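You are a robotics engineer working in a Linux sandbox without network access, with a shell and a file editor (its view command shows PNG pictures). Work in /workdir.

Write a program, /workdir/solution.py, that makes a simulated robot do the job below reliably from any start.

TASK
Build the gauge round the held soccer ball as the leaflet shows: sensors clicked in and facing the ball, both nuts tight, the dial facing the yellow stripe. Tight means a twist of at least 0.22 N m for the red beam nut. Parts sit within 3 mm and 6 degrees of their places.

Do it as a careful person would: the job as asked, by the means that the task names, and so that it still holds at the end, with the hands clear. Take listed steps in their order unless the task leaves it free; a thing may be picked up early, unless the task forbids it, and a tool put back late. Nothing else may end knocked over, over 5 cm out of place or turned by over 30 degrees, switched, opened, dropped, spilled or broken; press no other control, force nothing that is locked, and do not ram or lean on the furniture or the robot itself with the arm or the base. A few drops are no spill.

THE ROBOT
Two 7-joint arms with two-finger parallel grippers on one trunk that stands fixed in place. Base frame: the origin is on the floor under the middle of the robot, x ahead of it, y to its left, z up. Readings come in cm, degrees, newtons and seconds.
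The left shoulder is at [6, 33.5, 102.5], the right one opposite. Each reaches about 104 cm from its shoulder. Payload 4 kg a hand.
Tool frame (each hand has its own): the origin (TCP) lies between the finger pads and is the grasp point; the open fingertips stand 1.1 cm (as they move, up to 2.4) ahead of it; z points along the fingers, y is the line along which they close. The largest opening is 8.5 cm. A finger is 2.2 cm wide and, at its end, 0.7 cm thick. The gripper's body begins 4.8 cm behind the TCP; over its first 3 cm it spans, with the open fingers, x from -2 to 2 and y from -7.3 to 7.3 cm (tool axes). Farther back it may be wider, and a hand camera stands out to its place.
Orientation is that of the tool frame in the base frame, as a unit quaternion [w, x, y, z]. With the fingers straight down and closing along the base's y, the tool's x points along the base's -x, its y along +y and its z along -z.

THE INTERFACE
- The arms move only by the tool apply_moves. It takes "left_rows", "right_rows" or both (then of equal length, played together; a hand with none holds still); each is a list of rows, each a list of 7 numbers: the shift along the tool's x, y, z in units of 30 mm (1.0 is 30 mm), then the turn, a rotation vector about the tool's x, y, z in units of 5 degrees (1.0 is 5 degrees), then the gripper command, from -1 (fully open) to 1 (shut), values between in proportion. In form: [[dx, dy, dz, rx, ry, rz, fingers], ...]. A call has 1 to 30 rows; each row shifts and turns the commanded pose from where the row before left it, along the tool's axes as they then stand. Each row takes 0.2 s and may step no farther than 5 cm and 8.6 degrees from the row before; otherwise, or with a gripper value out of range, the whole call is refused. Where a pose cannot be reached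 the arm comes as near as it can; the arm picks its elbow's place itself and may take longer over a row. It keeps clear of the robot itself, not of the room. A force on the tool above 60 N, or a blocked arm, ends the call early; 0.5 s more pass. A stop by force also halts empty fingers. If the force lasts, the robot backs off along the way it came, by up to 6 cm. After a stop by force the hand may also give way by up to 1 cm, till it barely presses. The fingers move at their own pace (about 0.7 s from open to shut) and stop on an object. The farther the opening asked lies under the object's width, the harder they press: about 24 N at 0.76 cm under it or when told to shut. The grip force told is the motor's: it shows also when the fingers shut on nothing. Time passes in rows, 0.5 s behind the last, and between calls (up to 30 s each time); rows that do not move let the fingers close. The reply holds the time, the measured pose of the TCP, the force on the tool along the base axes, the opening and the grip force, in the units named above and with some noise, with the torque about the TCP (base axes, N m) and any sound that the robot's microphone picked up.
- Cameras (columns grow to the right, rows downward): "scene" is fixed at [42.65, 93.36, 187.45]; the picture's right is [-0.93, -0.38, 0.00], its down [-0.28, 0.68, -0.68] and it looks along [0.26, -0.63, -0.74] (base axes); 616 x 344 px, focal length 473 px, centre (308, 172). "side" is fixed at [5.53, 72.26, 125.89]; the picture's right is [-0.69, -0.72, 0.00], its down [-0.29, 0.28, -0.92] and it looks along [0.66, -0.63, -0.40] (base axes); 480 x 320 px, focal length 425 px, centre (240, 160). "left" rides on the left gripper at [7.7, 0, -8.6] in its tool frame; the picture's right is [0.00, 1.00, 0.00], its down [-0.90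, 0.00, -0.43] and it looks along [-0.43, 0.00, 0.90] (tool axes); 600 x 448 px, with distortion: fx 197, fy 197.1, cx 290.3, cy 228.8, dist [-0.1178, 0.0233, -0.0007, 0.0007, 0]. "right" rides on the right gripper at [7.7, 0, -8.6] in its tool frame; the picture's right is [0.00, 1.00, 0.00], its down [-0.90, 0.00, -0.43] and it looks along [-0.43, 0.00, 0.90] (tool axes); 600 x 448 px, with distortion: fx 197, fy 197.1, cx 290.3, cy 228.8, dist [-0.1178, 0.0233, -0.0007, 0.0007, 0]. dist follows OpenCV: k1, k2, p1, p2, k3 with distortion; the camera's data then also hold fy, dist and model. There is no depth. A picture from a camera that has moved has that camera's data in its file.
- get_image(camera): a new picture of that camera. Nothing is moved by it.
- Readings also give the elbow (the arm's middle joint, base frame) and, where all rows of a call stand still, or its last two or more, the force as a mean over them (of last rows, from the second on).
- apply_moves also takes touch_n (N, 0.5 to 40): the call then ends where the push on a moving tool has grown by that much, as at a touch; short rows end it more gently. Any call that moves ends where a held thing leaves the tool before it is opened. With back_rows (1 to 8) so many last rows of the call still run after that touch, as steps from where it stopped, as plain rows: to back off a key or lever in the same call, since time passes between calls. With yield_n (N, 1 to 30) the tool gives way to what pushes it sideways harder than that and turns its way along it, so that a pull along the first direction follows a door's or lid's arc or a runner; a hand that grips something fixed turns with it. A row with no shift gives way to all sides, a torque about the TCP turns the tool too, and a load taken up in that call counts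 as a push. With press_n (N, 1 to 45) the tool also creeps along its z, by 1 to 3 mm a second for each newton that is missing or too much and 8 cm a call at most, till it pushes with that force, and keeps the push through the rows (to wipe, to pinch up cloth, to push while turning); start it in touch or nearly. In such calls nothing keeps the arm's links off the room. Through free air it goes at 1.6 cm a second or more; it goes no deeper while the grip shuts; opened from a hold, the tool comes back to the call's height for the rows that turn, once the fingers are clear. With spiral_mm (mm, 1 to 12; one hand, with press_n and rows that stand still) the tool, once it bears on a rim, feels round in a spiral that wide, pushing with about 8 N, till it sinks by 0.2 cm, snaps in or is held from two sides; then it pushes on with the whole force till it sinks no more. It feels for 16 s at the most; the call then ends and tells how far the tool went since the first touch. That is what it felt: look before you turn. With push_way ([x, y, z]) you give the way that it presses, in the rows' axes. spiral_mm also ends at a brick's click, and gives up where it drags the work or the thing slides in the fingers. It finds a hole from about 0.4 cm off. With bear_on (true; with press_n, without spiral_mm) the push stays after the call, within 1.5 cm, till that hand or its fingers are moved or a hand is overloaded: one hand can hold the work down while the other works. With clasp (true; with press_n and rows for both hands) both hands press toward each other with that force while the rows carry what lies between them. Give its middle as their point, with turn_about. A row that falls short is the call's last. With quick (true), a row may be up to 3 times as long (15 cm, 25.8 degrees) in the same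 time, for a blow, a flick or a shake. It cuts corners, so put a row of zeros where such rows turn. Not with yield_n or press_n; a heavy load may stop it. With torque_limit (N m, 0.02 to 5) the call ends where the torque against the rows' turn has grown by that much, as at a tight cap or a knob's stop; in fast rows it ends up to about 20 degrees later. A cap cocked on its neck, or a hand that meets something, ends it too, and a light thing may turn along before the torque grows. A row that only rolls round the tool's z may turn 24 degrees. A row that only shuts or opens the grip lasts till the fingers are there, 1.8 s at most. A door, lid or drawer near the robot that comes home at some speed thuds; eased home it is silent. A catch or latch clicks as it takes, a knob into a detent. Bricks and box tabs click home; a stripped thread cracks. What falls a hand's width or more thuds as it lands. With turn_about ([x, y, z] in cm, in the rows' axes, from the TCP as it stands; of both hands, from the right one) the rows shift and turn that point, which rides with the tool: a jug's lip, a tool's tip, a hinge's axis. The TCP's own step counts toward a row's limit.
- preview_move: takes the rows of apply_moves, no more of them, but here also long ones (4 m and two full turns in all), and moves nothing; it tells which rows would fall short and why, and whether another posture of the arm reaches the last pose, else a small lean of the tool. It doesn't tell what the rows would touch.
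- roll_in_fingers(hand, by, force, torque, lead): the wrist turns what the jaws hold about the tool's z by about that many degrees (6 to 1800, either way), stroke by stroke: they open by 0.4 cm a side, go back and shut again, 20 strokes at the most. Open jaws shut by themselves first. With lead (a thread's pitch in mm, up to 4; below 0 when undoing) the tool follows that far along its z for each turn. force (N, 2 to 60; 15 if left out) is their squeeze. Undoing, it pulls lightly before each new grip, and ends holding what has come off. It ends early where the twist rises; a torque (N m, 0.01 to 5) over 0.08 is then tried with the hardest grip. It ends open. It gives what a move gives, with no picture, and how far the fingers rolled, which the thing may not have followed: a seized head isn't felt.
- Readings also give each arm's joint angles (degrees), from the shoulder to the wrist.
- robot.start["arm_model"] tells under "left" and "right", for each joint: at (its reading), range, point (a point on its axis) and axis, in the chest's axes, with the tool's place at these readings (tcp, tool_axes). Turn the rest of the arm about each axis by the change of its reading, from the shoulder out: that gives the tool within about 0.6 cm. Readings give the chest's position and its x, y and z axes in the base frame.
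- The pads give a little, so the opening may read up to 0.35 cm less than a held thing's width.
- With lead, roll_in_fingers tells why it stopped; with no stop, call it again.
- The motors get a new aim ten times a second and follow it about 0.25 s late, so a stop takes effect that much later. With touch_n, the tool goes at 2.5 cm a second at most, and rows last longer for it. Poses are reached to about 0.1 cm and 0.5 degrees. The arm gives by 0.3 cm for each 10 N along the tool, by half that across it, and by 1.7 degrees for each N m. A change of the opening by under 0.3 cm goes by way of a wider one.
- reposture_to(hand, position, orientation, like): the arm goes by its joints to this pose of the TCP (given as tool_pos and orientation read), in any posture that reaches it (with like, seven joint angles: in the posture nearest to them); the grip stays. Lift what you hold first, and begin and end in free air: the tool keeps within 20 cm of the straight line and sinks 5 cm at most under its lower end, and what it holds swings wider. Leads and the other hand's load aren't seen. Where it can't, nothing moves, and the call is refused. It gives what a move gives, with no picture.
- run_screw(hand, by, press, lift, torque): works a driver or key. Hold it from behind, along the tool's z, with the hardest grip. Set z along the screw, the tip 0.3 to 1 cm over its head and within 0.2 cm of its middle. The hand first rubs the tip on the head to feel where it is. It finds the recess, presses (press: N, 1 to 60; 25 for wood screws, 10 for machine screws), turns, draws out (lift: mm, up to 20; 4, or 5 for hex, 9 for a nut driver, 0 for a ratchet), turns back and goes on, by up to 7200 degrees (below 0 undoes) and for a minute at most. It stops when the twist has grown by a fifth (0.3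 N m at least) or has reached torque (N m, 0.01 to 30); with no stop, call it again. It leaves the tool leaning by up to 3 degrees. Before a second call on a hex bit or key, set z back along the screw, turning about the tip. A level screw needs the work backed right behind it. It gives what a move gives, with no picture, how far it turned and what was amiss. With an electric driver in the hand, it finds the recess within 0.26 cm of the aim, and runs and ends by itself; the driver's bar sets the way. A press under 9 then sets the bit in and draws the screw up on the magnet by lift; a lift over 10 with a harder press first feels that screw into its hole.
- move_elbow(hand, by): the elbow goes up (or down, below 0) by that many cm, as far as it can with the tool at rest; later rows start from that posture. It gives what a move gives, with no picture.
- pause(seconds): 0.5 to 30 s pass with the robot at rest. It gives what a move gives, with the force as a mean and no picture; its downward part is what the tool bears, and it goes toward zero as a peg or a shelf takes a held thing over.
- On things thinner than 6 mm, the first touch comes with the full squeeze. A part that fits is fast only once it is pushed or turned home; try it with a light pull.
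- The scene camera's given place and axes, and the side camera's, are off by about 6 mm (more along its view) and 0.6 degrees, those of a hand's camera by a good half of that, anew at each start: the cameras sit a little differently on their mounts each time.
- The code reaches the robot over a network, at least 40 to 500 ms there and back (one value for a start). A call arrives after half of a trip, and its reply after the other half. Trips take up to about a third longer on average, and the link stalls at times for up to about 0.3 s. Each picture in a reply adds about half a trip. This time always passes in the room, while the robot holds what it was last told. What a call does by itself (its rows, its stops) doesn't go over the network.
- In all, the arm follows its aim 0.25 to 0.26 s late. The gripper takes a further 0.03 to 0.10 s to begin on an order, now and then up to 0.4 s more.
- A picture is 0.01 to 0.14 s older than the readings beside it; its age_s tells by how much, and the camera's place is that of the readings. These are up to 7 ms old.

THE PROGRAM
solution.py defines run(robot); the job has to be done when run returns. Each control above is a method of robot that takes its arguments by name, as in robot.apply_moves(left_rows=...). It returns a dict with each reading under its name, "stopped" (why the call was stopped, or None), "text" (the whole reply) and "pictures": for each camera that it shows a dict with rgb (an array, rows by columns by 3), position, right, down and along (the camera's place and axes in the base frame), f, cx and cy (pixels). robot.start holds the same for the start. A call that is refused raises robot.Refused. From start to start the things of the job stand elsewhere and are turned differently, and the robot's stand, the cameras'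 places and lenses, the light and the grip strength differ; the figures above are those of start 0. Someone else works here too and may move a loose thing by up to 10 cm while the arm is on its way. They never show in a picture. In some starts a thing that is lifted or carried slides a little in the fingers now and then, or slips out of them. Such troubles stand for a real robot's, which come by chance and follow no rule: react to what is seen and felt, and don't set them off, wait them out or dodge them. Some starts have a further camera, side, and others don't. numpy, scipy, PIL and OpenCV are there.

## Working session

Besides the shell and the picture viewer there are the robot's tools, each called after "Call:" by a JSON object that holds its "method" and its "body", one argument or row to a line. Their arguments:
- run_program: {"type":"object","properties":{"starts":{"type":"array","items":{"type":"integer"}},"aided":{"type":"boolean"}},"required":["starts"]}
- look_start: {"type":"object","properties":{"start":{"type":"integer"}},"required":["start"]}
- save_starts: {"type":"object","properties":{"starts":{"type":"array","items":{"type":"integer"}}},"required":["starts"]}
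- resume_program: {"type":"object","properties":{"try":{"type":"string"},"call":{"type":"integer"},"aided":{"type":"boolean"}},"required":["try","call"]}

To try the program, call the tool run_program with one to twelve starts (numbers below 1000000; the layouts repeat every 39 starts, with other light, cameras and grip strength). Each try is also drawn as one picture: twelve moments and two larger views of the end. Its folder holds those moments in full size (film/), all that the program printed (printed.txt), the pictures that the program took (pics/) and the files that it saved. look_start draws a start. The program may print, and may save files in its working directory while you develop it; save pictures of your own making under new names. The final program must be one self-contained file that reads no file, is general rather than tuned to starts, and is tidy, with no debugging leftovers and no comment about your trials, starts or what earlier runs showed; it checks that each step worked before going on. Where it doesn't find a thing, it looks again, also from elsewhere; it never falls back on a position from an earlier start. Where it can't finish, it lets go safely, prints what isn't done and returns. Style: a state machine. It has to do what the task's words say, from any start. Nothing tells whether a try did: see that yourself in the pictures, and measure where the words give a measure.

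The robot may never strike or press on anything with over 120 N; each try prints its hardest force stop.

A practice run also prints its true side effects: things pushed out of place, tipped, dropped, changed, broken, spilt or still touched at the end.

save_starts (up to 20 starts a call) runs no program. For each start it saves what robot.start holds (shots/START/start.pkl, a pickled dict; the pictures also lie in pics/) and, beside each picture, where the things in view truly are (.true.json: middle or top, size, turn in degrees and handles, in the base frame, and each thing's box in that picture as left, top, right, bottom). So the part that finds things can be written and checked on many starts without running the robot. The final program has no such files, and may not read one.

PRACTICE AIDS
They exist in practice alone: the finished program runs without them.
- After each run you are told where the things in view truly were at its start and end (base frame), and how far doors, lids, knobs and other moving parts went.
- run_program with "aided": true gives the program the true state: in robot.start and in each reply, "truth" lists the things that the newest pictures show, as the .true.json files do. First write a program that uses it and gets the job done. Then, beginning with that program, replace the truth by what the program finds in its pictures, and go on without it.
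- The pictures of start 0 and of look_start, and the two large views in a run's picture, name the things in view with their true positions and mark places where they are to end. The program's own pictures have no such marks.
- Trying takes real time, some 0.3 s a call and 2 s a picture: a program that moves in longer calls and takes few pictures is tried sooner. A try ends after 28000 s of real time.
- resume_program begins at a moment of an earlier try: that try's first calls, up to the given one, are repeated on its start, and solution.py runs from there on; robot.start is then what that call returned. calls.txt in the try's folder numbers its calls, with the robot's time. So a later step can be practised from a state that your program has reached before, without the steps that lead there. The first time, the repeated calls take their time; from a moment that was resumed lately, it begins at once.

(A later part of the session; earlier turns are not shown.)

Call:
{"method": "run_program", "body": {
  "starts": [10,11,12,13,14,15,16,17,18,19,20,21],
  "aided": true
}}

```text
start 10: the program ran to its end; ended at 47 s after 35 calls; force stops 0; side effects: none; picture: runs/018_start10/film.png
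truly, at the start (base frame, cm): profile post middle [76.6, 17.9, 75.5], turned -84.0 degrees; square spacer middle [80.7, -36.6, 77.0], turned -100.0 degrees; sensor carrier middle [66.2, -39.0, 75.3], turned -63.0 degrees; profile post middle [76.7, 25.4, 75.5], turned -90.0 degrees; square spacer middle [82.9, -44.1, 77.0], turned -94.0 degrees; sensor carrier middle [74.6, -55.6, 75.3], turned -71.0 degrees; gauge beam middle [76.3, 36.3, 74.8], turned 14.0 degrees; gauge bush middle [57.5, -4.2, 75.2], turned -64.0 degrees; dial gauge middle [57.4, -54.9, 80.4], turned -84.0 degrees; distance sensor middle [56.0, -42.9, 79.3], turned -84.0 degrees; red beam nut middle [59.7, 11.1, 74.9], turned -117.0 degrees; distance sensor middle [56.6, -48.3, 79.3], turned -84.0 degrees; red beam nut middle [55.6, -30.3, 74.9], turned -84.0 degrees; soccer ball middle [71.8, -9.8, 90.1], turned 150.0 degrees; gauge block middle [56.7, -48.8, 76.1], turned -84.0 degrees
truly, at the end (base frame, cm): profile post middle [76.6, 17.9, 75.5], turned -84.0 degrees; square spacer middle [80.7, -36.6, 77.0], turned -100.0 degrees; sensor carrier middle [66.2, -39.0, 75.3], turned -63.0 degrees; profile post middle [76.7, 25.4, 75.5], turned -90.0 degrees; square spacer middle [82.9, -44.1, 77.0], turned -94.0 degrees; sensor carrier middle [74.6, -55.6, 75.3], turned -71.0 degrees; gauge beam middle [76.3, 36.3, 74.8], turned 14.0 degrees; gauge bush middle [57.5, -4.2, 75.2], turned -64.0 degrees; dial gauge middle [57.4, -54.9, 80.4], turned -84.0 degrees; distance sensor middle [56.0, -42.9, 79.3], turned -84.0 degrees; red beam nut middle [59.7, 11.1, 74.9], turned -117.0 degrees; distance sensor middle [56.6, -48.3, 79.3], turned -84.0 degrees; red beam nut middle [55.6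, -30.3, 74.9], turned -84.0 degrees; gauge block middle [56.7, -48.8, 76.1], turned -84.0 degrees; soccer ball middle [71.8, -9.8, 90.1], turned 150.0 degrees

start 11: the program ran to its end; ended at 56 s after 35 calls; force stops 0; side effects: none; picture: runs/018_start11/film.png
truly, at the start (base frame, cm): profile post middle [76.0, 15.6, 75.5], turned -91.0 degrees; square spacer middle [83.0, -40.6, 77.0], turned -78.0 degrees; sensor carrier middle [67.2, -38.4, 75.3], turned -84.0 degrees; profile post middle [70.8, 23.4, 75.5], turned -93.0 degrees; square spacer middle [75.4, -37.3, 77.0], turned -72.0 degrees; sensor carrier middle [67.8, -53.3, 75.3], turned -81.0 degrees; gauge beam middle [72.5, 34.5, 74.8], turned 2.0 degrees; gauge bush middle [62.2, -0.8, 75.2], turned -76.0 degrees; dial gauge middle [57.3, -53.7, 80.4], turned -92.0 degrees; distance sensor middle [57.6, -41.6, 79.3], turned -92.0 degrees; red beam nut middle [57.0, 11.0, 74.9], turned -107.0 degrees; distance sensor middle [57.5, -47.1, 79.3], turned -92.0 degrees; red beam nut middle [57.0, -30.4, 74.9], turned -74.0 degrees; soccer ball middle [71.8, -9.8, 90.1], turned 150.0 degrees
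truly, at the end (base frame, cm): profile post middle [76.0, 15.6, 75.5], turned -91.0 degrees; square spacer middle [83.0, -40.6, 77.0], turned -78.0 degrees; sensor carrier middle [67.2, -38.4, 75.3], turned -84.0 degrees; profile post middle [70.8, 23.4, 75.5], turned -93.0 degrees; square spacer middle [75.4, -37.3, 77.0], turned -72.0 degrees; sensor carrier middle [67.8, -53.3, 75.3], turned -81.0 degrees; gauge beam middle [72.5, 34.5, 74.8], turned 2.0 degrees; gauge bush middle [62.2, -0.8, 75.2], turned -76.0 degrees; dial gauge middle [57.3, -53.7, 80.4], turned -92.0 degrees; distance sensor middle [57.6, -41.6, 79.3], turned -92.0 degrees; red beam nut middle [57.0, 11.0, 74.9], turned -107.0 degrees; distance sensor middle [57.5, -47.1, 79.3], turned -92.0 degrees; red beam nut middle [57.0, -30.4, 74.9], turned -74.0 degrees; gauge block middle [57.5, -47.6, 76.1], turned -92.0 degrees; soccer ball middle [71.8, -9.8, 90.1], turned 150.0 degrees

start 12: the program ran to its end; ended at 42 s after 35 calls; force stops 0; side effects: none; picture: runs/018_start12/film.png
truly, at the start (base frame, cm): profile post middle [73.8, 19.2, 75.5], turned -92.0 degrees; square spacer middle [83.2, -38.5, 77.0], turned -65.0 degrees; sensor carrier middle [68.0, -38.3, 75.3], turned -86.0 degrees; profile post middle [79.8, 27.2, 75.5], turned -98.0 degrees; square spacer middle [75.1, -43.3, 77.0], turned -96.0 degrees; sensor carrier middle [73.6, -54.0, 75.3], turned -90.0 degrees; gauge beam middle [77.4, 35.3, 74.8], turned -2.0 degrees; gauge bush middle [55.2, 4.3, 75.2], turned -85.0 degrees; dial gauge middle [58.0, -51.0, 80.4], turned -88.0 degrees; distance sensor middle [57.6, -38.9, 79.3], turned -88.0 degrees; red beam nut middle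 [61.9, 10.4, 74.9], turned -107.0 degrees; distance sensor middle [57.8, -44.4, 79.3], turned -88.0 degrees; red beam nut middle [58.9, -30.6, 74.9], turned -80.0 degrees; soccer ball middle [71.8, -9.8, 90.1], turned 150.0 degrees; gauge block middle [57.8, -44.9, 76.1], turned -88.0 degrees
truly, at the end (base frame, cm): profile post middle [73.8, 19.2, 75.5], turned -92.0 degrees; square spacer middle [83.2, -38.5, 77.0], turned -65.0 degrees; sensor carrier middle [68.0, -38.3, 75.3], turned -86.0 degrees; profile post middle [79.8, 27.2, 75.5], turned -98.0 degrees; square spacer middle [75.1, -43.3, 77.0], turned -96.0 degrees; sensor carrier middle [73.6, -54.0, 75.3], turned -90.0 degrees; gauge beam middle [77.4, 35.3, 74.8], turned -2.0 degrees; gauge bush middle [55.2, 4.3, 75.2], turned -85.0 degrees; dial gauge middle [58.0, -51.0, 80.4], turned -88.0 degrees; distance sensor middle [57.6, -38.9, 79.3], turned -88.0 degrees; red beam nut middle [61.9, 10.4, 74.9], turned -107.0 degrees; distance sensor middle [57.8, -44.4, 79.3], turned -88.0 degrees; red beam nut middle [58.9, -30.6, 74.9], turned -80.0 degrees; gauge block middle [57.8, -44.9, 76.1], turned -88.0 degrees; soccer ball middle [71.8, -9.8, 90.1], turned 150.0 degrees

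start 13: the program ran to its end; ended at 50 s after 35 calls; force stops 0; side effects: none; picture: runs/018_start13/film.png
truly, at the start (base frame, cm): profile post middle [68.6, 16.4, 75.5], turned -96.0 degrees; square spacer middle [82.0, -39.3, 77.0], turned -72.0 degrees; sensor carrier middle [66.5, -37.8, 75.3], turned -105.0 degrees; profile post middle [71.3, 22.8, 75.5], turned -89.0 degrees; square spacer middle [74.2, -40.2, 77.0], turned -119.0 degrees; sensor carrier middle [68.9, -54.7, 75.3], turned -105.0 degrees; gauge beam middle [77.8, 36.6, 74.8], turned -21.0 degrees; gauge bush middle [57.8, 0.1, 75.2], turned -111.0 degrees; dial gauge middle [57.2, -55.4, 80.4], turned -94.0 degrees; distance sensor middle [58.1, -43.3, 79.3], turned -94.0 degrees; red beam nut middle [57.4, 9.7, 74.9], turned -88.0 degrees; distance sensor middle [57.7, -48.8, 79.3], turned -94.0 degrees; red beam nut middle [56.9, -33.8, 74.9], turned -73.0 degrees; soccer ball middle [71.8, -9.8, 90.1], turned 150.0 degrees; gauge block middle [57.7, -49.3, 76.1], turned -94.0 degrees
truly, at the end (base frame, cm): profile post middle [68.6, 16.4, 75.5], turned -96.0 degrees; square spacer middle [82.0, -39.3, 77.0], turned -72.0 degrees; sensor carrier middle [66.5, -37.8, 75.3], turned -105.0 degrees; profile post middle [71.3, 22.8, 75.5], turned -89.0 degrees; square spacer middle [74.2, -40.2, 77.0], turned -119.0 degrees; sensor carrier middle [68.9, -54.7, 75.3], turned -105.0 degrees; gauge beam middle [77.8, 36.6, 74.8], turned -21.0 degrees; gauge bush middle [57.8, 0.1, 75.2], turned -111.0 degrees; dial gauge middle [57.2, -55.4, 80.4], turned -94.0 degrees; distance sensor middle [58.1, -43.3, 79.3], turned -94.0 degrees; red beam nut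 middle [57.4, 9.7, 74.9], turned -88.0 degrees; distance sensor middle [57.7, -48.8, 79.3], turned -94.0 degrees; red beam nut middle [56.9, -33.8, 74.9], turned -73.0 degrees; gauge block middle [57.7, -49.3, 76.1], turned -94.0 degrees; soccer ball middle [71.8, -9.8, 90.1], turned 150.0 degrees

start 14: the program ran to its end; ended at 47 s after 35 calls; force stops 0; side effects: none; picture: runs/018_start14/film.png
truly, at the start (base frame, cm): profile post middle [72.8, 19.5, 75.5], turned -93.0 degrees; square spacer middle [86.0, -32.2, 77.0], turned -119.0 degrees; sensor carrier middle [64.3, -39.8, 75.3], turned -94.0 degrees; profile post middle [74.2, 25.0, 75.5], turned -90.0 degrees; square spacer middle [71.4, -45.8, 77.0], turned -91.0 degrees; sensor carrier middle [70.0, -55.8, 75.3], turned -80.0 degrees; gauge beam middle [76.9, 33.2, 74.8], turned 10.0 degrees; gauge bush middle [60.2, -10.5, 75.2], turned -99.0 degrees; dial gauge middle [56.7, -54.7, 80.4], turned -87.0 degrees; distance sensor middle [56.0, -42.6, 79.3], turned -87.0 degrees; red beam nut middle [56.5, 10.8, 74.9], turned -79.0 degrees; distance sensor middle [56.3, -48.1, 79.3], turned -87.0 degrees; red beam nut middle [58.3, -32.9, 74.9], turned -82.0 degrees; soccer ball middle [71.8, -9.8, 90.1], turned 150.0 degrees; gauge block middle [56.3, -48.6, 76.1], turned -87.0 degrees
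truly, at the end (base frame, cm): profile post middle [72.8, 19.5, 75.5], turned -93.0 degrees; square spacer middle [86.0, -32.2, 77.0], turned -119.0 degrees; sensor carrier middle [64.3, -39.8, 75.3], turned -94.0 degrees; profile post middle [74.2, 25.0, 75.5], turned -90.0 degrees; square spacer middle [71.4, -45.8, 77.0], turned -91.0 degrees; sensor carrier middle [70.0, -55.8, 75.3], turned -80.0 degrees; gauge beam middle [76.9, 33.2, 74.8], turned 10.0 degrees; gauge bush middle [60.2, -10.5, 75.2], turned -99.0 degrees; dial gauge middle [56.7, -54.7, 80.4], turned -87.0 degrees; distance sensor middle [56.0, -42.6, 79.3], turned -87.0 degrees; red beam nut middle [56.5, 10.8, 74.9], turned -79.0 degrees; distance sensor middle [56.3, -48.1, 79.3], turned -87.0 degrees; red beam nut middle [58.3, -32.9, 74.9], turned -82.0 degrees; gauge block middle [56.3, -48.6, 76.1], turned -87.0 degrees; soccer ball middle [71.8, -9.8, 90.1], turned 150.0 degrees

start 15: the program ran to its end; ended at 51 s after 35 calls; force stops 0; side effects: none; picture: runs/018_start15/film.png
truly, at the start (base frame, cm): profile post middle [69.7, 15.4, 75.5], turned -90.0 degrees; square spacer middle [74.6, -39.5, 77.0], turned -101.0 degrees; sensor carrier middle [67.3, -38.7, 75.3], turned -98.0 degrees; profile post middle [78.0, 23.1, 75.5], turned -97.0 degrees; square spacer middle [83.0, -48.8, 77.0], turned -113.0 degrees; sensor carrier middle [67.5, -49.5, 75.3], turned -90.0 degrees; gauge beam middle [77.0, 30.6, 74.8], turned -2.0 degrees; gauge bush middle [60.4, -5.2, 75.2], turned -87.0 degrees; dial gauge middle [58.3, -54.4, 80.4], turned -95.0 degrees; distance sensor middle [59.5, -42.3, 79.3], turned -95.0 degrees; red beam nut middle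 [60.8, 10.2, 74.9], turned -94.0 degrees; distance sensor middle [58.9, -47.8, 79.3], turned -95.0 degrees; red beam nut middle [57.1, -30.1, 74.9], turned -78.0 degrees; soccer ball middle [71.8, -9.8, 90.1], turned 150.0 degrees; gauge block middle [58.9, -48.3, 76.1], turned -95.0 degrees
truly, at the end (base frame, cm): profile post middle [69.7, 15.4, 75.5], turned -90.0 degrees; square spacer middle [74.6, -39.5, 77.0], turned -101.0 degrees; sensor carrier middle [67.3, -38.7, 75.3], turned -98.0 degrees; profile post middle [78.0, 23.1, 75.5], turned -97.0 degrees; square spacer middle [83.0, -48.8, 77.0], turned -113.0 degrees; sensor carrier middle [67.5, -49.5, 75.3], turned -90.0 degrees; gauge beam middle [77.0, 30.6, 74.8], turned -2.0 degrees; gauge bush middle [60.4, -5.2, 75.2], turned -87.0 degrees; dial gauge middle [58.3, -54.4, 80.4], turned -95.0 degrees; distance sensor middle [59.5, -42.3, 79.3], turned -95.0 degrees; red beam nut middle [60.8, 10.2, 74.9], turned -94.0 degrees; distance sensor middle [58.9, -47.8, 79.3], turned -95.0 degrees; red beam nut middle [57.1, -30.1, 74.9], turned -78.0 degrees; gauge block middle [58.9, -48.3, 76.1], turned -95.0 degrees; soccer ball middle [71.8, -9.8, 90.1], turned 150.0 degrees

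start 16: the program ran to its end; ended at 40 s after 35 calls; force stops 0; side effects: none; picture: runs/018_start16/film.png
truly, at the start (base frame, cm): profile post middle [69.7, 18.7, 75.5], turned -87.0 degrees; square spacer middle [83.2, -34.2, 77.0], turned -77.0 degrees; sensor carrier middle [66.6, -39.1, 75.3], turned -112.0 degrees; profile post middle [73.4, 24.7, 75.5], turned -92.0 degrees; square spacer middle [87.0, -47.6, 77.0], turned -74.0 degrees; sensor carrier middle [71.3, -54.1, 75.3], turned -70.0 degrees; gauge beam middle [77.3, 36.7, 74.8], turned -20.0 degrees; gauge bush middle [57.0, 1.5, 75.2], turned -106.0 degrees; dial gauge middle [56.0, -48.6, 80.4], turned -93.0 degrees; distance sensor middle [56.6, -36.5, 79.3], turned -93.0 degrees; red beam nut middle [56.8, 9.8, 74.9], turned -74.0 degrees; distance sensor middle [56.3, -42.0, 79.3], turned -93.0 degrees; red beam nut middle [56.2, -29.1, 74.9], turned -94.0 degrees; soccer ball middle [71.8, -9.8, 90.1], turned 150.0 degrees; gauge block middle [56.3, -42.5, 76.1], turned -93.0 degrees
truly, at the end (base frame, cm): profile post middle [69.7, 18.7, 75.5], turned -87.0 degrees; square spacer middle [83.2, -34.2, 77.0], turned -77.0 degrees; sensor carrier middle [66.6, -39.1, 75.3], turned -112.0 degrees; profile post middle [73.4, 24.7, 75.5], turned -92.0 degrees; square spacer middle [87.0, -47.6, 77.0], turned -74.0 degrees; sensor carrier middle [71.3, -54.1, 75.3], turned -70.0 degrees; gauge beam middle [77.3, 36.7, 74.8], turned -20.0 degrees; gauge bush middle [57.0, 1.5, 75.2], turned -106.0 degrees; dial gauge middle [56.0, -48.6, 80.4], turned -93.0 degrees; distance sensor middle [56.6, -36.5, 79.3], turned -93.0 degrees; red beam nut middle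 [56.8, 9.8, 74.9], turned -74.0 degrees; distance sensor middle [56.3, -42.0, 79.3], turned -93.0 degrees; red beam nut middle [56.2, -29.1, 74.9], turned -94.0 degrees; gauge block middle [56.3, -42.5, 76.1], turned -93.0 degrees; soccer ball middle [71.8, -9.8, 90.1], turned 150.0 degrees

start 17: the program ran to its end; ended at 45 s after 35 calls; force stops 0; side effects: none; picture: runs/018_start17/film.png
truly, at the start (base frame, cm): profile post middle [72.2, 18.9, 75.5], turned -91.0 degrees; square spacer middle [82.0, -34.7, 77.0], turned -123.0 degrees; sensor carrier middle [67.5, -37.9, 75.3], turned -82.0 degrees; profile post middle [78.0, 26.5, 75.5], turned -93.0 degrees; square spacer middle [83.7, -44.0, 77.0], turned -98.0 degrees; sensor carrier middle [67.1, -49.0, 75.3], turned -85.0 degrees; gauge beam middle [76.9, 33.5, 74.8], turned -3.0 degrees; gauge bush middle [55.6, 2.9, 75.2], turned -122.0 degrees; dial gauge middle [57.4, -55.1, 80.4], turned -97.0 degrees; distance sensor middle [58.9, -43.1, 79.3], turned -97.0 degrees; red beam nut middle [57.3, 11.6, 74.9], turned -79.0 degrees; distance sensor middle [58.2, -48.5, 79.3], turned -97.0 degrees; red beam nut middle [59.7, -30.7, 74.9], turned -113.0 degrees; soccer ball middle [71.8, -9.8, 90.1], turned 150.0 degrees
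truly, at the end (base frame, cm): profile post middle [72.2, 18.9, 75.5], turned -91.0 degrees; square spacer middle [82.0, -34.7, 77.0], turned -123.0 degrees; sensor carrier middle [67.5, -37.9, 75.3], turned -82.0 degrees; profile post middle [78.0, 26.5, 75.5], turned -93.0 degrees; square spacer middle [83.7, -44.0, 77.0], turned -98.0 degrees; sensor carrier middle [67.1, -49.0, 75.3], turned -85.0 degrees; gauge beam middle [76.9, 33.5, 74.8], turned -3.0 degrees; gauge bush middle [55.6, 2.9, 75.2], turned -122.0 degrees; dial gauge middle [57.4, -55.1, 80.4], turned -97.0 degrees; distance sensor middle [58.9, -43.1, 79.3], turned -97.0 degrees; red beam nut middle [57.3, 11.6, 74.9], turned -79.0 degrees; distance sensor middle [58.2, -48.5, 79.3], turned -97.0 degrees; red beam nut middle [59.7, -30.7, 74.9], turned -113.0 degrees; gauge block middle [58.1, -49.0, 76.1], turned -97.0 degrees; soccer ball middle [71.8, -9.8, 90.1], turned 150.0 degrees

start 18: the program ran to its end; ended at 56 s after 35 calls; force stops 0; side effects: none; picture: runs/018_start18/film.png
truly, at the start (base frame, cm): profile post middle [76.9, 18.1, 75.5], turned -91.0 degrees; square spacer middle [82.6, -31.0, 77.0], turned -105.0 degrees; sensor carrier middle [65.4, -38.5, 75.3], turned -95.0 degrees; profile post middle [73.9, 24.6, 75.5], turned -88.0 degrees; square spacer middle [77.6, -49.6, 77.0], turned -59.0 degrees; sensor carrier middle [69.2, -55.8, 75.3], turned -111.0 degrees; gauge beam middle [74.2, 32.2, 74.8], turned -2.0 degrees; gauge bush middle [55.8, 1.0, 75.2], turned -55.0 degrees; dial gauge middle [56.4, -53.5, 80.4], turned -92.0 degrees; distance sensor middle [56.9, -41.4, 79.3], turned -92.0 degrees; red beam nut middle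 [55.1, 12.3, 74.9], turned -97.0 degrees; distance sensor middle [56.7, -46.9, 79.3], turned -92.0 degrees; red beam nut middle [58.3, -30.4, 74.9], turned -76.0 degrees; soccer ball middle [71.8, -9.8, 90.1], turned 150.0 degrees; gauge block middle [56.7, -47.4, 76.1], turned -92.0 degrees
truly, at the end (base frame, cm): profile post middle [76.9, 18.1, 75.5], turned -91.0 degrees; square spacer middle [82.6, -31.0, 77.0], turned -105.0 degrees; sensor carrier middle [65.4, -38.5, 75.3], turned -95.0 degrees; profile post middle [73.9, 24.6, 75.5], turned -88.0 degrees; square spacer middle [77.6, -49.6, 77.0], turned -59.0 degrees; sensor carrier middle [69.2, -55.8, 75.3], turned -111.0 degrees; gauge beam middle [74.2, 32.2, 74.8], turned -2.0 degrees; gauge bush middle [55.8, 1.0, 75.2], turned -55.0 degrees; dial gauge middle [56.4, -53.5, 80.4], turned -92.0 degrees; distance sensor middle [56.9, -41.4, 79.3], turned -92.0 degrees; red beam nut middle [55.1, 12.3, 74.9], turned -97.0 degrees; distance sensor middle [56.7, -46.9, 79.3], turned -92.0 degrees; red beam nut middle [58.3, -30.4, 74.9], turned -76.0 degrees; gauge block middle [56.7, -47.4, 76.1], turned -92.0 degrees; soccer ball middle [71.8, -9.8, 90.1], turned 150.0 degrees

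start 19: the program ran to its end; ended at 41 s after 35 calls; force stops 0; side effects: none; picture: runs/018_start19/film.png
truly, at the start (base frame, cm): profile post middle [77.3, 17.9, 75.5], turned -82.0 degrees; square spacer middle [80.2, -39.5, 77.0], turned -87.0 degrees; sensor carrier middle [67.4, -39.6, 75.3], turned -92.0 degrees; profile post middle [72.1, 26.0, 75.5], turned -91.0 degrees; square spacer middle [74.7, -49.2, 77.0], turned -103.0 degrees; sensor carrier middle [67.7, -54.2, 75.3], turned -89.0 degrees; gauge beam middle [73.4, 32.8, 74.8], turned 5.0 degrees; gauge bush middle [58.7, -0.9, 75.2], turned -118.0 degrees; dial gauge middle [58.8, -53.4, 80.4], turned -93.0 degrees; distance sensor middle [59.4, -41.3, 79.3], turned -93.0 degrees; red beam nut middle [56.6, 10.0, 74.9], turned -63.0 degrees; distance sensor middle [59.1, -46.8, 79.3], turned -93.0 degrees; red beam nut middle [56.3, -32.0, 74.9], turned -76.0 degrees; soccer ball middle [71.8, -9.8, 90.1], turned 150.0 degrees; gauge block middle [59.1, -47.3, 76.1], turned -93.0 degrees
truly, at the end (base frame, cm): profile post middle [77.3, 17.9, 75.5], turned -82.0 degrees; square spacer middle [80.2, -39.5, 77.0], turned -87.0 degrees; sensor carrier middle [67.4, -39.6, 75.3], turned -92.0 degrees; profile post middle [72.1, 26.0, 75.5], turned -91.0 degrees; square spacer middle [74.7, -49.2, 77.0], turned -103.0 degrees; sensor carrier middle [67.7, -54.2, 75.3], turned -89.0 degrees; gauge beam middle [73.4, 32.8, 74.8], turned 5.0 degrees; gauge bush middle [58.7, -0.9, 75.2], turned -118.0 degrees; dial gauge middle [58.8, -53.4, 80.4], turned -93.0 degrees; distance sensor middle [59.4, -41.3, 79.3], turned -93.0 degrees; red beam nut middle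 [56.6, 10.0, 74.9], turned -63.0 degrees; distance sensor middle [59.1, -46.8, 79.3], turned -93.0 degrees; red beam nut middle [56.3, -32.0, 74.9], turned -76.0 degrees; gauge block middle [59.1, -47.3, 76.1], turned -93.0 degrees; soccer ball middle [71.8, -9.8, 90.1], turned 150.0 degrees

start 20: the program ran to its end; ended at 51 s after 35 calls; force stops 0; side effects: none; picture: runs/018_start20/film.png
truly, at the start (base frame, cm): profile post middle [72.0, 17.6, 75.5], turned -83.0 degrees; square spacer middle [83.9, -39.7, 77.0], turned -101.0 degrees; sensor carrier middle [65.1, -37.9, 75.3], turned -86.0 degrees; profile post middle [77.5, 25.0, 75.5], turned -87.0 degrees; square spacer middle [79.4, -48.5, 77.0], turned -103.0 degrees; sensor carrier middle [66.4, -51.3, 75.3], turned -74.0 degrees; gauge beam middle [72.7, 32.8, 74.8], turned -2.0 degrees; gauge bush middle [60.7, -0.2, 75.2], turned -75.0 degrees; dial gauge middle [56.1, -51.8, 80.4], turned -91.0 degrees; distance sensor middle [56.3, -39.7, 79.3], turned -91.0 degrees; red beam nut middle [56.8, 10.4, 74.9], turned -89.0 degrees; distance sensor middle [56.2, -45.2, 79.3], turned -91.0 degrees; red beam nut middle [59.5, -30.0, 74.9], turned -78.0 degrees; soccer ball middle [71.8, -9.8, 90.1], turned 150.0 degrees; gauge block middle [56.2, -45.7, 76.1], turned -91.0 degrees
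truly, at the end (base frame, cm): profile post middle [72.0, 17.6, 75.5], turned -83.0 degrees; square spacer middle [83.9, -39.7, 77.0], turned -101.0 degrees; sensor carrier middle [65.1, -37.9, 75.3], turned -86.0 degrees; profile post middle [77.5, 25.0, 75.5], turned -87.0 degrees; square spacer middle [79.4, -48.5, 77.0], turned -103.0 degrees; sensor carrier middle [66.4, -51.3, 75.3], turned -74.0 degrees; gauge beam middle [72.7, 32.8, 74.8], turned -2.0 degrees; gauge bush middle [60.7, -0.2, 75.2], turned -75.0 degrees; dial gauge middle [56.1, -51.8, 80.4], turned -91.0 degrees; distance sensor middle [56.3, -39.7, 79.3], turned -91.0 degrees; red beam nut middle [56.8, 10.4, 74.9], turned -89.0 degrees; distance sensor middle [56.2, -45.2, 79.3], turned -91.0 degrees; red beam nut middle [59.5, -30.0, 74.9], turned -78.0 degrees; gauge block middle [56.2, -45.7, 76.1], turned -91.0 degrees; soccer ball middle [71.8, -9.8, 90.1], turned 150.0 degrees

start 21: the program ran to its end; ended at 47 s after 35 calls; force stops 0; side effects: none; picture: runs/018_start21/film.png
truly, at the start (base frame, cm): profile post middle [74.0, 18.6, 75.5], turned -93.0 degrees; square spacer middle [80.9, -41.4, 77.0], turned -121.0 degrees; sensor carrier middle [68.2, -39.9, 75.3], turned -95.0 degrees; profile post middle [74.7, 24.2, 75.5], turned -90.0 degrees; square spacer middle [80.9, -49.3, 77.0], turned -112.0 degrees; sensor carrier middle [65.9, -54.2, 75.3], turned -86.0 degrees; gauge beam middle [77.3, 30.9, 74.8], turned -2.0 degrees; gauge bush middle [58.7, -1.9, 75.2], turned -75.0 degrees; dial gauge middle [58.2, -49.6, 80.4], turned -86.0 degrees; distance sensor middle [57.3, -37.5, 79.3], turned -86.0 degrees; red beam nut middle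 [57.3, 9.7, 74.9], turned -95.0 degrees; distance sensor middle [57.7, -43.0, 79.3], turned -86.0 degrees; red beam nut middle [58.0, -29.3, 74.9], turned -93.0 degrees; soccer ball middle [71.8, -9.8, 90.1], turned 150.0 degrees; gauge block middle [57.8, -43.5, 76.1], turned -86.0 degrees
truly, at the end (base frame, cm): profile post middle [74.0, 18.6, 75.5], turned -93.0 degrees; square spacer middle [80.9, -41.4, 77.0], turned -121.0 degrees; sensor carrier middle [68.2, -39.9, 75.3], turned -95.0 degrees; profile post middle [74.7, 24.2, 75.5], turned -90.0 degrees; square spacer middle [80.9, -49.3, 77.0], turned -112.0 degrees; sensor carrier middle [65.9, -54.2, 75.3], turned -86.0 degrees; gauge beam middle [77.3, 30.9, 74.8], turned -2.0 degrees; gauge bush middle [58.7, -1.9, 75.2], turned -75.0 degrees; dial gauge middle [58.2, -49.6, 80.4], turned -86.0 degrees; distance sensor middle [57.3, -37.5, 79.3], turned -86.0 degrees; red beam nut middle [57.3, 9.7, 74.9], turned -95.0 degrees; distance sensor middle [57.7, -43.0, 79.3], turned -86.0 degrees; red beam nut middle [58.0, -29.3, 74.9], turned -93.0 degrees; gauge block middle [57.8, -43.5, 76.1], turned -86.0 degrees; soccer ball middle [71.8, -9.8, 90.1], turned 150.0 degrees
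```

```bash
cd /workdir; ls; wc -l src/*; cat build.py; cat devhead.py; cat devlog.py
```

```text
__pycache__
_all.py
build.py
cal.py
dbg.py
dev.py
devhead.py
devlog.py
e1.py
ed.py
ex1.py
exlib.py
f0.txt
f1.txt
f2.txt
fake.py
lg.py
mount005.pkl
mount005b.pkl
o.png
pics
runs
shots
sm.py
solution.py
src
start0
t1.py
t10.py
t11.py
t12.py
t13.py
t14.py
t15.py
t16.py
t17.py
t18.py
t19.py
t2.py
t20.py
t21.py
t22.py
t23.py
t3.py
t4.py
t5.py
t6.py
t7.py
t8.py
t9.py
tools.py
v
x1.py
x2.py
x3.py
  233 src/a_geometry.py
  159 src/b_parts.py
  237 src/c_vision.py
  288 src/d_motion.py
  297 src/e_grips.py
  204 src/f_finding.py
  182 src/g_arm.py
  387 src/h_job.py
 1987 total
import sys,glob,re,os
src=''.join(open(f).read() for f in sorted(glob.glob('/workdir/src/[a-y]_*.py')))
if sys.argv[1]=='final':
    src=''.join(l for l in src.splitlines(True) if not l.rstrip().endswith('# dev'))
else:
    extra=[open(a).read() if a.endswith('.py') else a for a in sys.argv[2:]]
    src=src+open('/workdir/devhead.py').read()+'\n'+'\n'.join(extra)+'''
def run(robot):
    job=DEV.make(robot)
    try: job.run()
    except Done: pass
    except Exception:
        import traceback; LOG(traceback.format_exc()); raise
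'''
open('/workdir/solution.py','w').write(src)
import sys,os,glob,json,pickle,re,resource
sys.path.insert(0,'/workdir')
from devlog import *
def true_parts(things):
    out=[]
    for t in things:
        c=t['centre']; n=t['name']; y=t['yaw']; z0,z1=t['foot_top_z']; T=shift(c[0],c[1],z0)@turn(z=y)
        if n=='profile post': out.append((POST,shift(*c)@turn(z=y)@turn(x=-t['tilt'])@shift(z=-15.3)))
        if n=='square spacer': out.append((SPACER,T))
        if n=='sensor carrier': out.append((CARRIER,T@shift(-1.8)))
        if n=='gauge beam': out.append((BEAM,T))
        if n=='gauge bush': out.append((BUSH,T@shift(z=1.4)))
        if n=='red beam nut': out.append((NUT,T))
        if n=='distance sensor': out.append((SENSOR,T@shift(z=1.0)))
        if n=='dial gauge': out.append((DIAL,T@turn(z=90)@shift(z=3.6)))
    return out


class Pk(pickle.Pickler):
    def persistent_id(s,o):
        if o is DEV.robot: return 'robot'
        if isinstance(o,View):
            if not hasattr(o,'file'):
                DEV.k+=1; o.file=os.path.abspath('view%d.pkl'%DEV.k)
                pickle.dump((o.smooth.astype(np.float16),o.tool,o.opening),open(o.file,'wb'))
            return (o.file,o.lens)
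        if isinstance(o,Kind): return 'g:'+o.name.upper()
        if isinstance(o,type) and globals().get(o.__name__) is o and o.__module__==Job.__module__: return 'g:'+o.__name__
class Upk(pickle.Unpickler):
    seen={}
    def persistent_load(s,i):
        if isinstance(i,tuple):
            if (id(s),i[0]) not in s.seen:
                v=View.__new__(View); sm,v.tool,v.opening=pickle.load(open(i[0],'rb')); v.smooth=sm.astype(np.float32)
                v.file,v.lens=i; v.maps={}; v.gripper=Solids(gripper_boxes(v.opening)); s.__dict__.setdefault('mine',{})
                return s.mine.setdefault(i[0],v)
        return DEV.robot if i=='robot' else globals()[i[2:]]
class Dev:
    stop_after=None; script=None; at=None; then=None; robot=None; resumed=None
    def begin(s,job,state):
        job.steps=[t for t in job.steps if t.kind not in s.skip]
        if s.resumed: state=getattr(job,s.then or s.resumed)
        if s.script: s.script(job); s.enter(job,job.finish); return getattr(job,s.then) if s.then else None
        return state
    def make(s,robot):
        st=robot.start; s.robot=robot
        s.start=int(re.findall(r'start(\d+)',os.getcwd())[-1])
        if st['time']==0: return Job(robot)
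        fs=sorted(glob.glob('/workdir/runs/%s/st_%d-*%s.pkl'%(*s.load,s.at or '')),key=lambda f:int(f.split('-')[-2])); f=fs[0]
        job=Upk(open(f,'rb')).load(); s.resumed=f.split('-')[-1][:-4]; LOG.n=s.load[1]; LOG.t=st['time']
        job.arms['left'].readings.update(st); LOG('RESUMED',f,st['time'])
        for a in job.arms.values():
            if apart(a.aimed,a.tool)[0]>.4: a.aimed=a.tool
        return job
    k=0
    def enter(s,job,state):
        LOG.tag='%s/%s'%(job.step.name if job.step else '',state.__name__); LOG('==',LOG.tag,'n',LOG.n,'cpu %.0f'%time.process_time(),'mem',resource.getrusage(0).ru_maxrss//1000)
        s.k+=1
        if True:
            r=job.arms['left'].readings; r.pop('pictures',None)
            Pk(open('st_%d-%.1f-%d-%s.pkl'%(LOG.n,LOG.t,s.k,state.__name__),'wb')).dump(job)
        if state.__name__=='next_step':
            if s.stop_after is not None and sum(t.part is not None for t in job.steps)>=s.stop_after: raise Done()
    def fill(s,job):
        import tools
        T=true_parts(tools.truth(s.start%39))
        for K,p in T:
            next(q for q in job.parts if q.kind is K and q.pose is None).pose=p
            if K is DIAL: job.block=p@turn(z=-90)@shift(-6.1)
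    def match(s,name,m,pose,kind,frame=None):
        F=np.eye(4) if frame is None else frame.copy()
        if frame is None: F[:3,3]=carry(pose,kind.middle)
        tr=''
        if s.truth:
            c=carry(m.pose,CENTRE[kind.name]); T=[t for t in s.truth if t['name']==NAMES[kind.name]]
            if T:
                t=min(T,key=lambda t:np.linalg.norm(t['centre']-c)); tr='ERR %s tilt %s/%.0f'%((c-t['centre']).round(2),t.get('tilt'),lean(m.pose))
                if frame is not None: tr+=' prior %s'%(carry(pose,CENTRE[kind.name])-t['centre']).round(2)
        LOG('  match',name,six(inverse(F)@m.pose@inverse(pose)@F),'sup %.2f n %d sc %.2f'%(m.support,m.count,m.score),tr)
        pickle.dump(dict(pose=m.pose,prior=pose),open('m%04d.pkl'%LOG.n,'wb'))
    def nut(s,job):
        job.arm.look()
        if s.truth: LOG('  nuts',[(t['centre'],t['yaw'],t['tilt']) for t in s.truth if 'nut' in t['name'] and t['centre'][2]>90])
    skip=()
    def predict(s,arm,rows): s.q=arm.chain.trace(arm.posture[None],rows)[0][-1,0]
    def compare(s,arm):
        if np.abs(s.q-arm.posture).max()>6: LOG('  posture off',s.q.round(),arm.posture.round())
    @property
    def truth(s):
        t=LOG.truth
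        return t['things'] if isinstance(t,dict) and 'things' in t else t
NAMES=dict(post='profile post',spacer='square spacer',carrier='sensor carrier',beam='gauge beam',bush='gauge bush',nut='red beam nut',sensor='distance sensor',dial='dial gauge')
CENTRE={k:np.array(v,float) for k,v in dict(post=(0,0,15.3),spacer=(0,0,3),carrier=(1.8,0,1.3),beam=(0,0,.8),bush=(0,0,-.2),nut=(0,0,.9),sensor=(0,0,1.1),dial=(0,0,2.3)).items()}
class Done(Exception): pass
DEV=Dev()
import pickle,time,os,re
import numpy as np
from scipy.spatial.transform import Rotation
np.set_printoptions(precision=2,suppress=True,linewidth=250)
class Log:
    def __init__(s): s.f=None; s.n=0; s.pics=0; s.t=0; s.tag=''; s.truth=None
    def __call__(s,*a):
        if s.f is None: s.f=open('log.txt' if '/runs/' in os.getcwd() else '/dev/stdout','a')
        print(*[('%.2f'%x if isinstance(x,float) else x) for x in a],file=s.f,flush=True)
    def call(s,arm,control,k,o):
        s.n+=1; h=arm.hand; s.t=o['time']
        g={a:(np.round(b,2).tolist()) for a,b in k.items() if not a.endswith('rows') and a not in('hand','position','orientation','like','push_way','turn_about')}
        n=len(k.get(h+'_rows',[])); extra=[l for l in o['text'].split('\n') if not re.match(r'(time|left|right|chest|stopped|truth)',l)]
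        s(f"  #{s.n} t{o['time']} {h[0]} {control[:5]}{n or ''} {g or ''} p{np.array(o[h+'_tool_pos'])} F{o.get(h+'_mean force',o[h+'_wrist_force'])} T{o[h+'_wrist_torque']} w{o[h+'_gripper_width']}/{o[h+'_grasp_force']} J{np.round(o[h+'_joint angles']).astype(int).tolist()}",(o['stopped'] or '').replace('the commanded pose','cp')[:170],'|'.join(extra)[:300])
    def picture(s,arm,p,o={}):
        s.truth=o.get('truth')
        s.n+=1; s.pics+=1
        q={k:v for k,v in p.items() if k!='rgb'}
        import cv2
        cv2.imwrite(f'p{s.n:04d}.png',np.asarray(p['rgb'])[...,::-1])
        pickle.dump(dict(pic=q,hand=arm.hand,opening=arm.opening,given=arm.lens.given,mount=arm.lens.mount,wood=arm.lens.wood,held=arm.held,tag=s.tag,truth=s.truth),open(f'p{s.n:04d}.pkl','wb'))
        s(f"  #{s.n} picture {arm.hand}")
LOG=Log()
def desc(T):
    z=T[:3,2]; return 'p%s yaw%.0f pitch%.0f %s'%(T[:3,3].round(1),np.degrees(np.arctan2(z[1],z[0])),np.degrees(np.arccos(np.clip(-z[2],-1,1))),'camup' if T[2,0]>0 else 'camdown')
def six(T): return '%s%s'%(T[:3,3].round(2),np.degrees(Rotation.from_matrix(T[:3,:3]).as_rotvec()).round(1))
```

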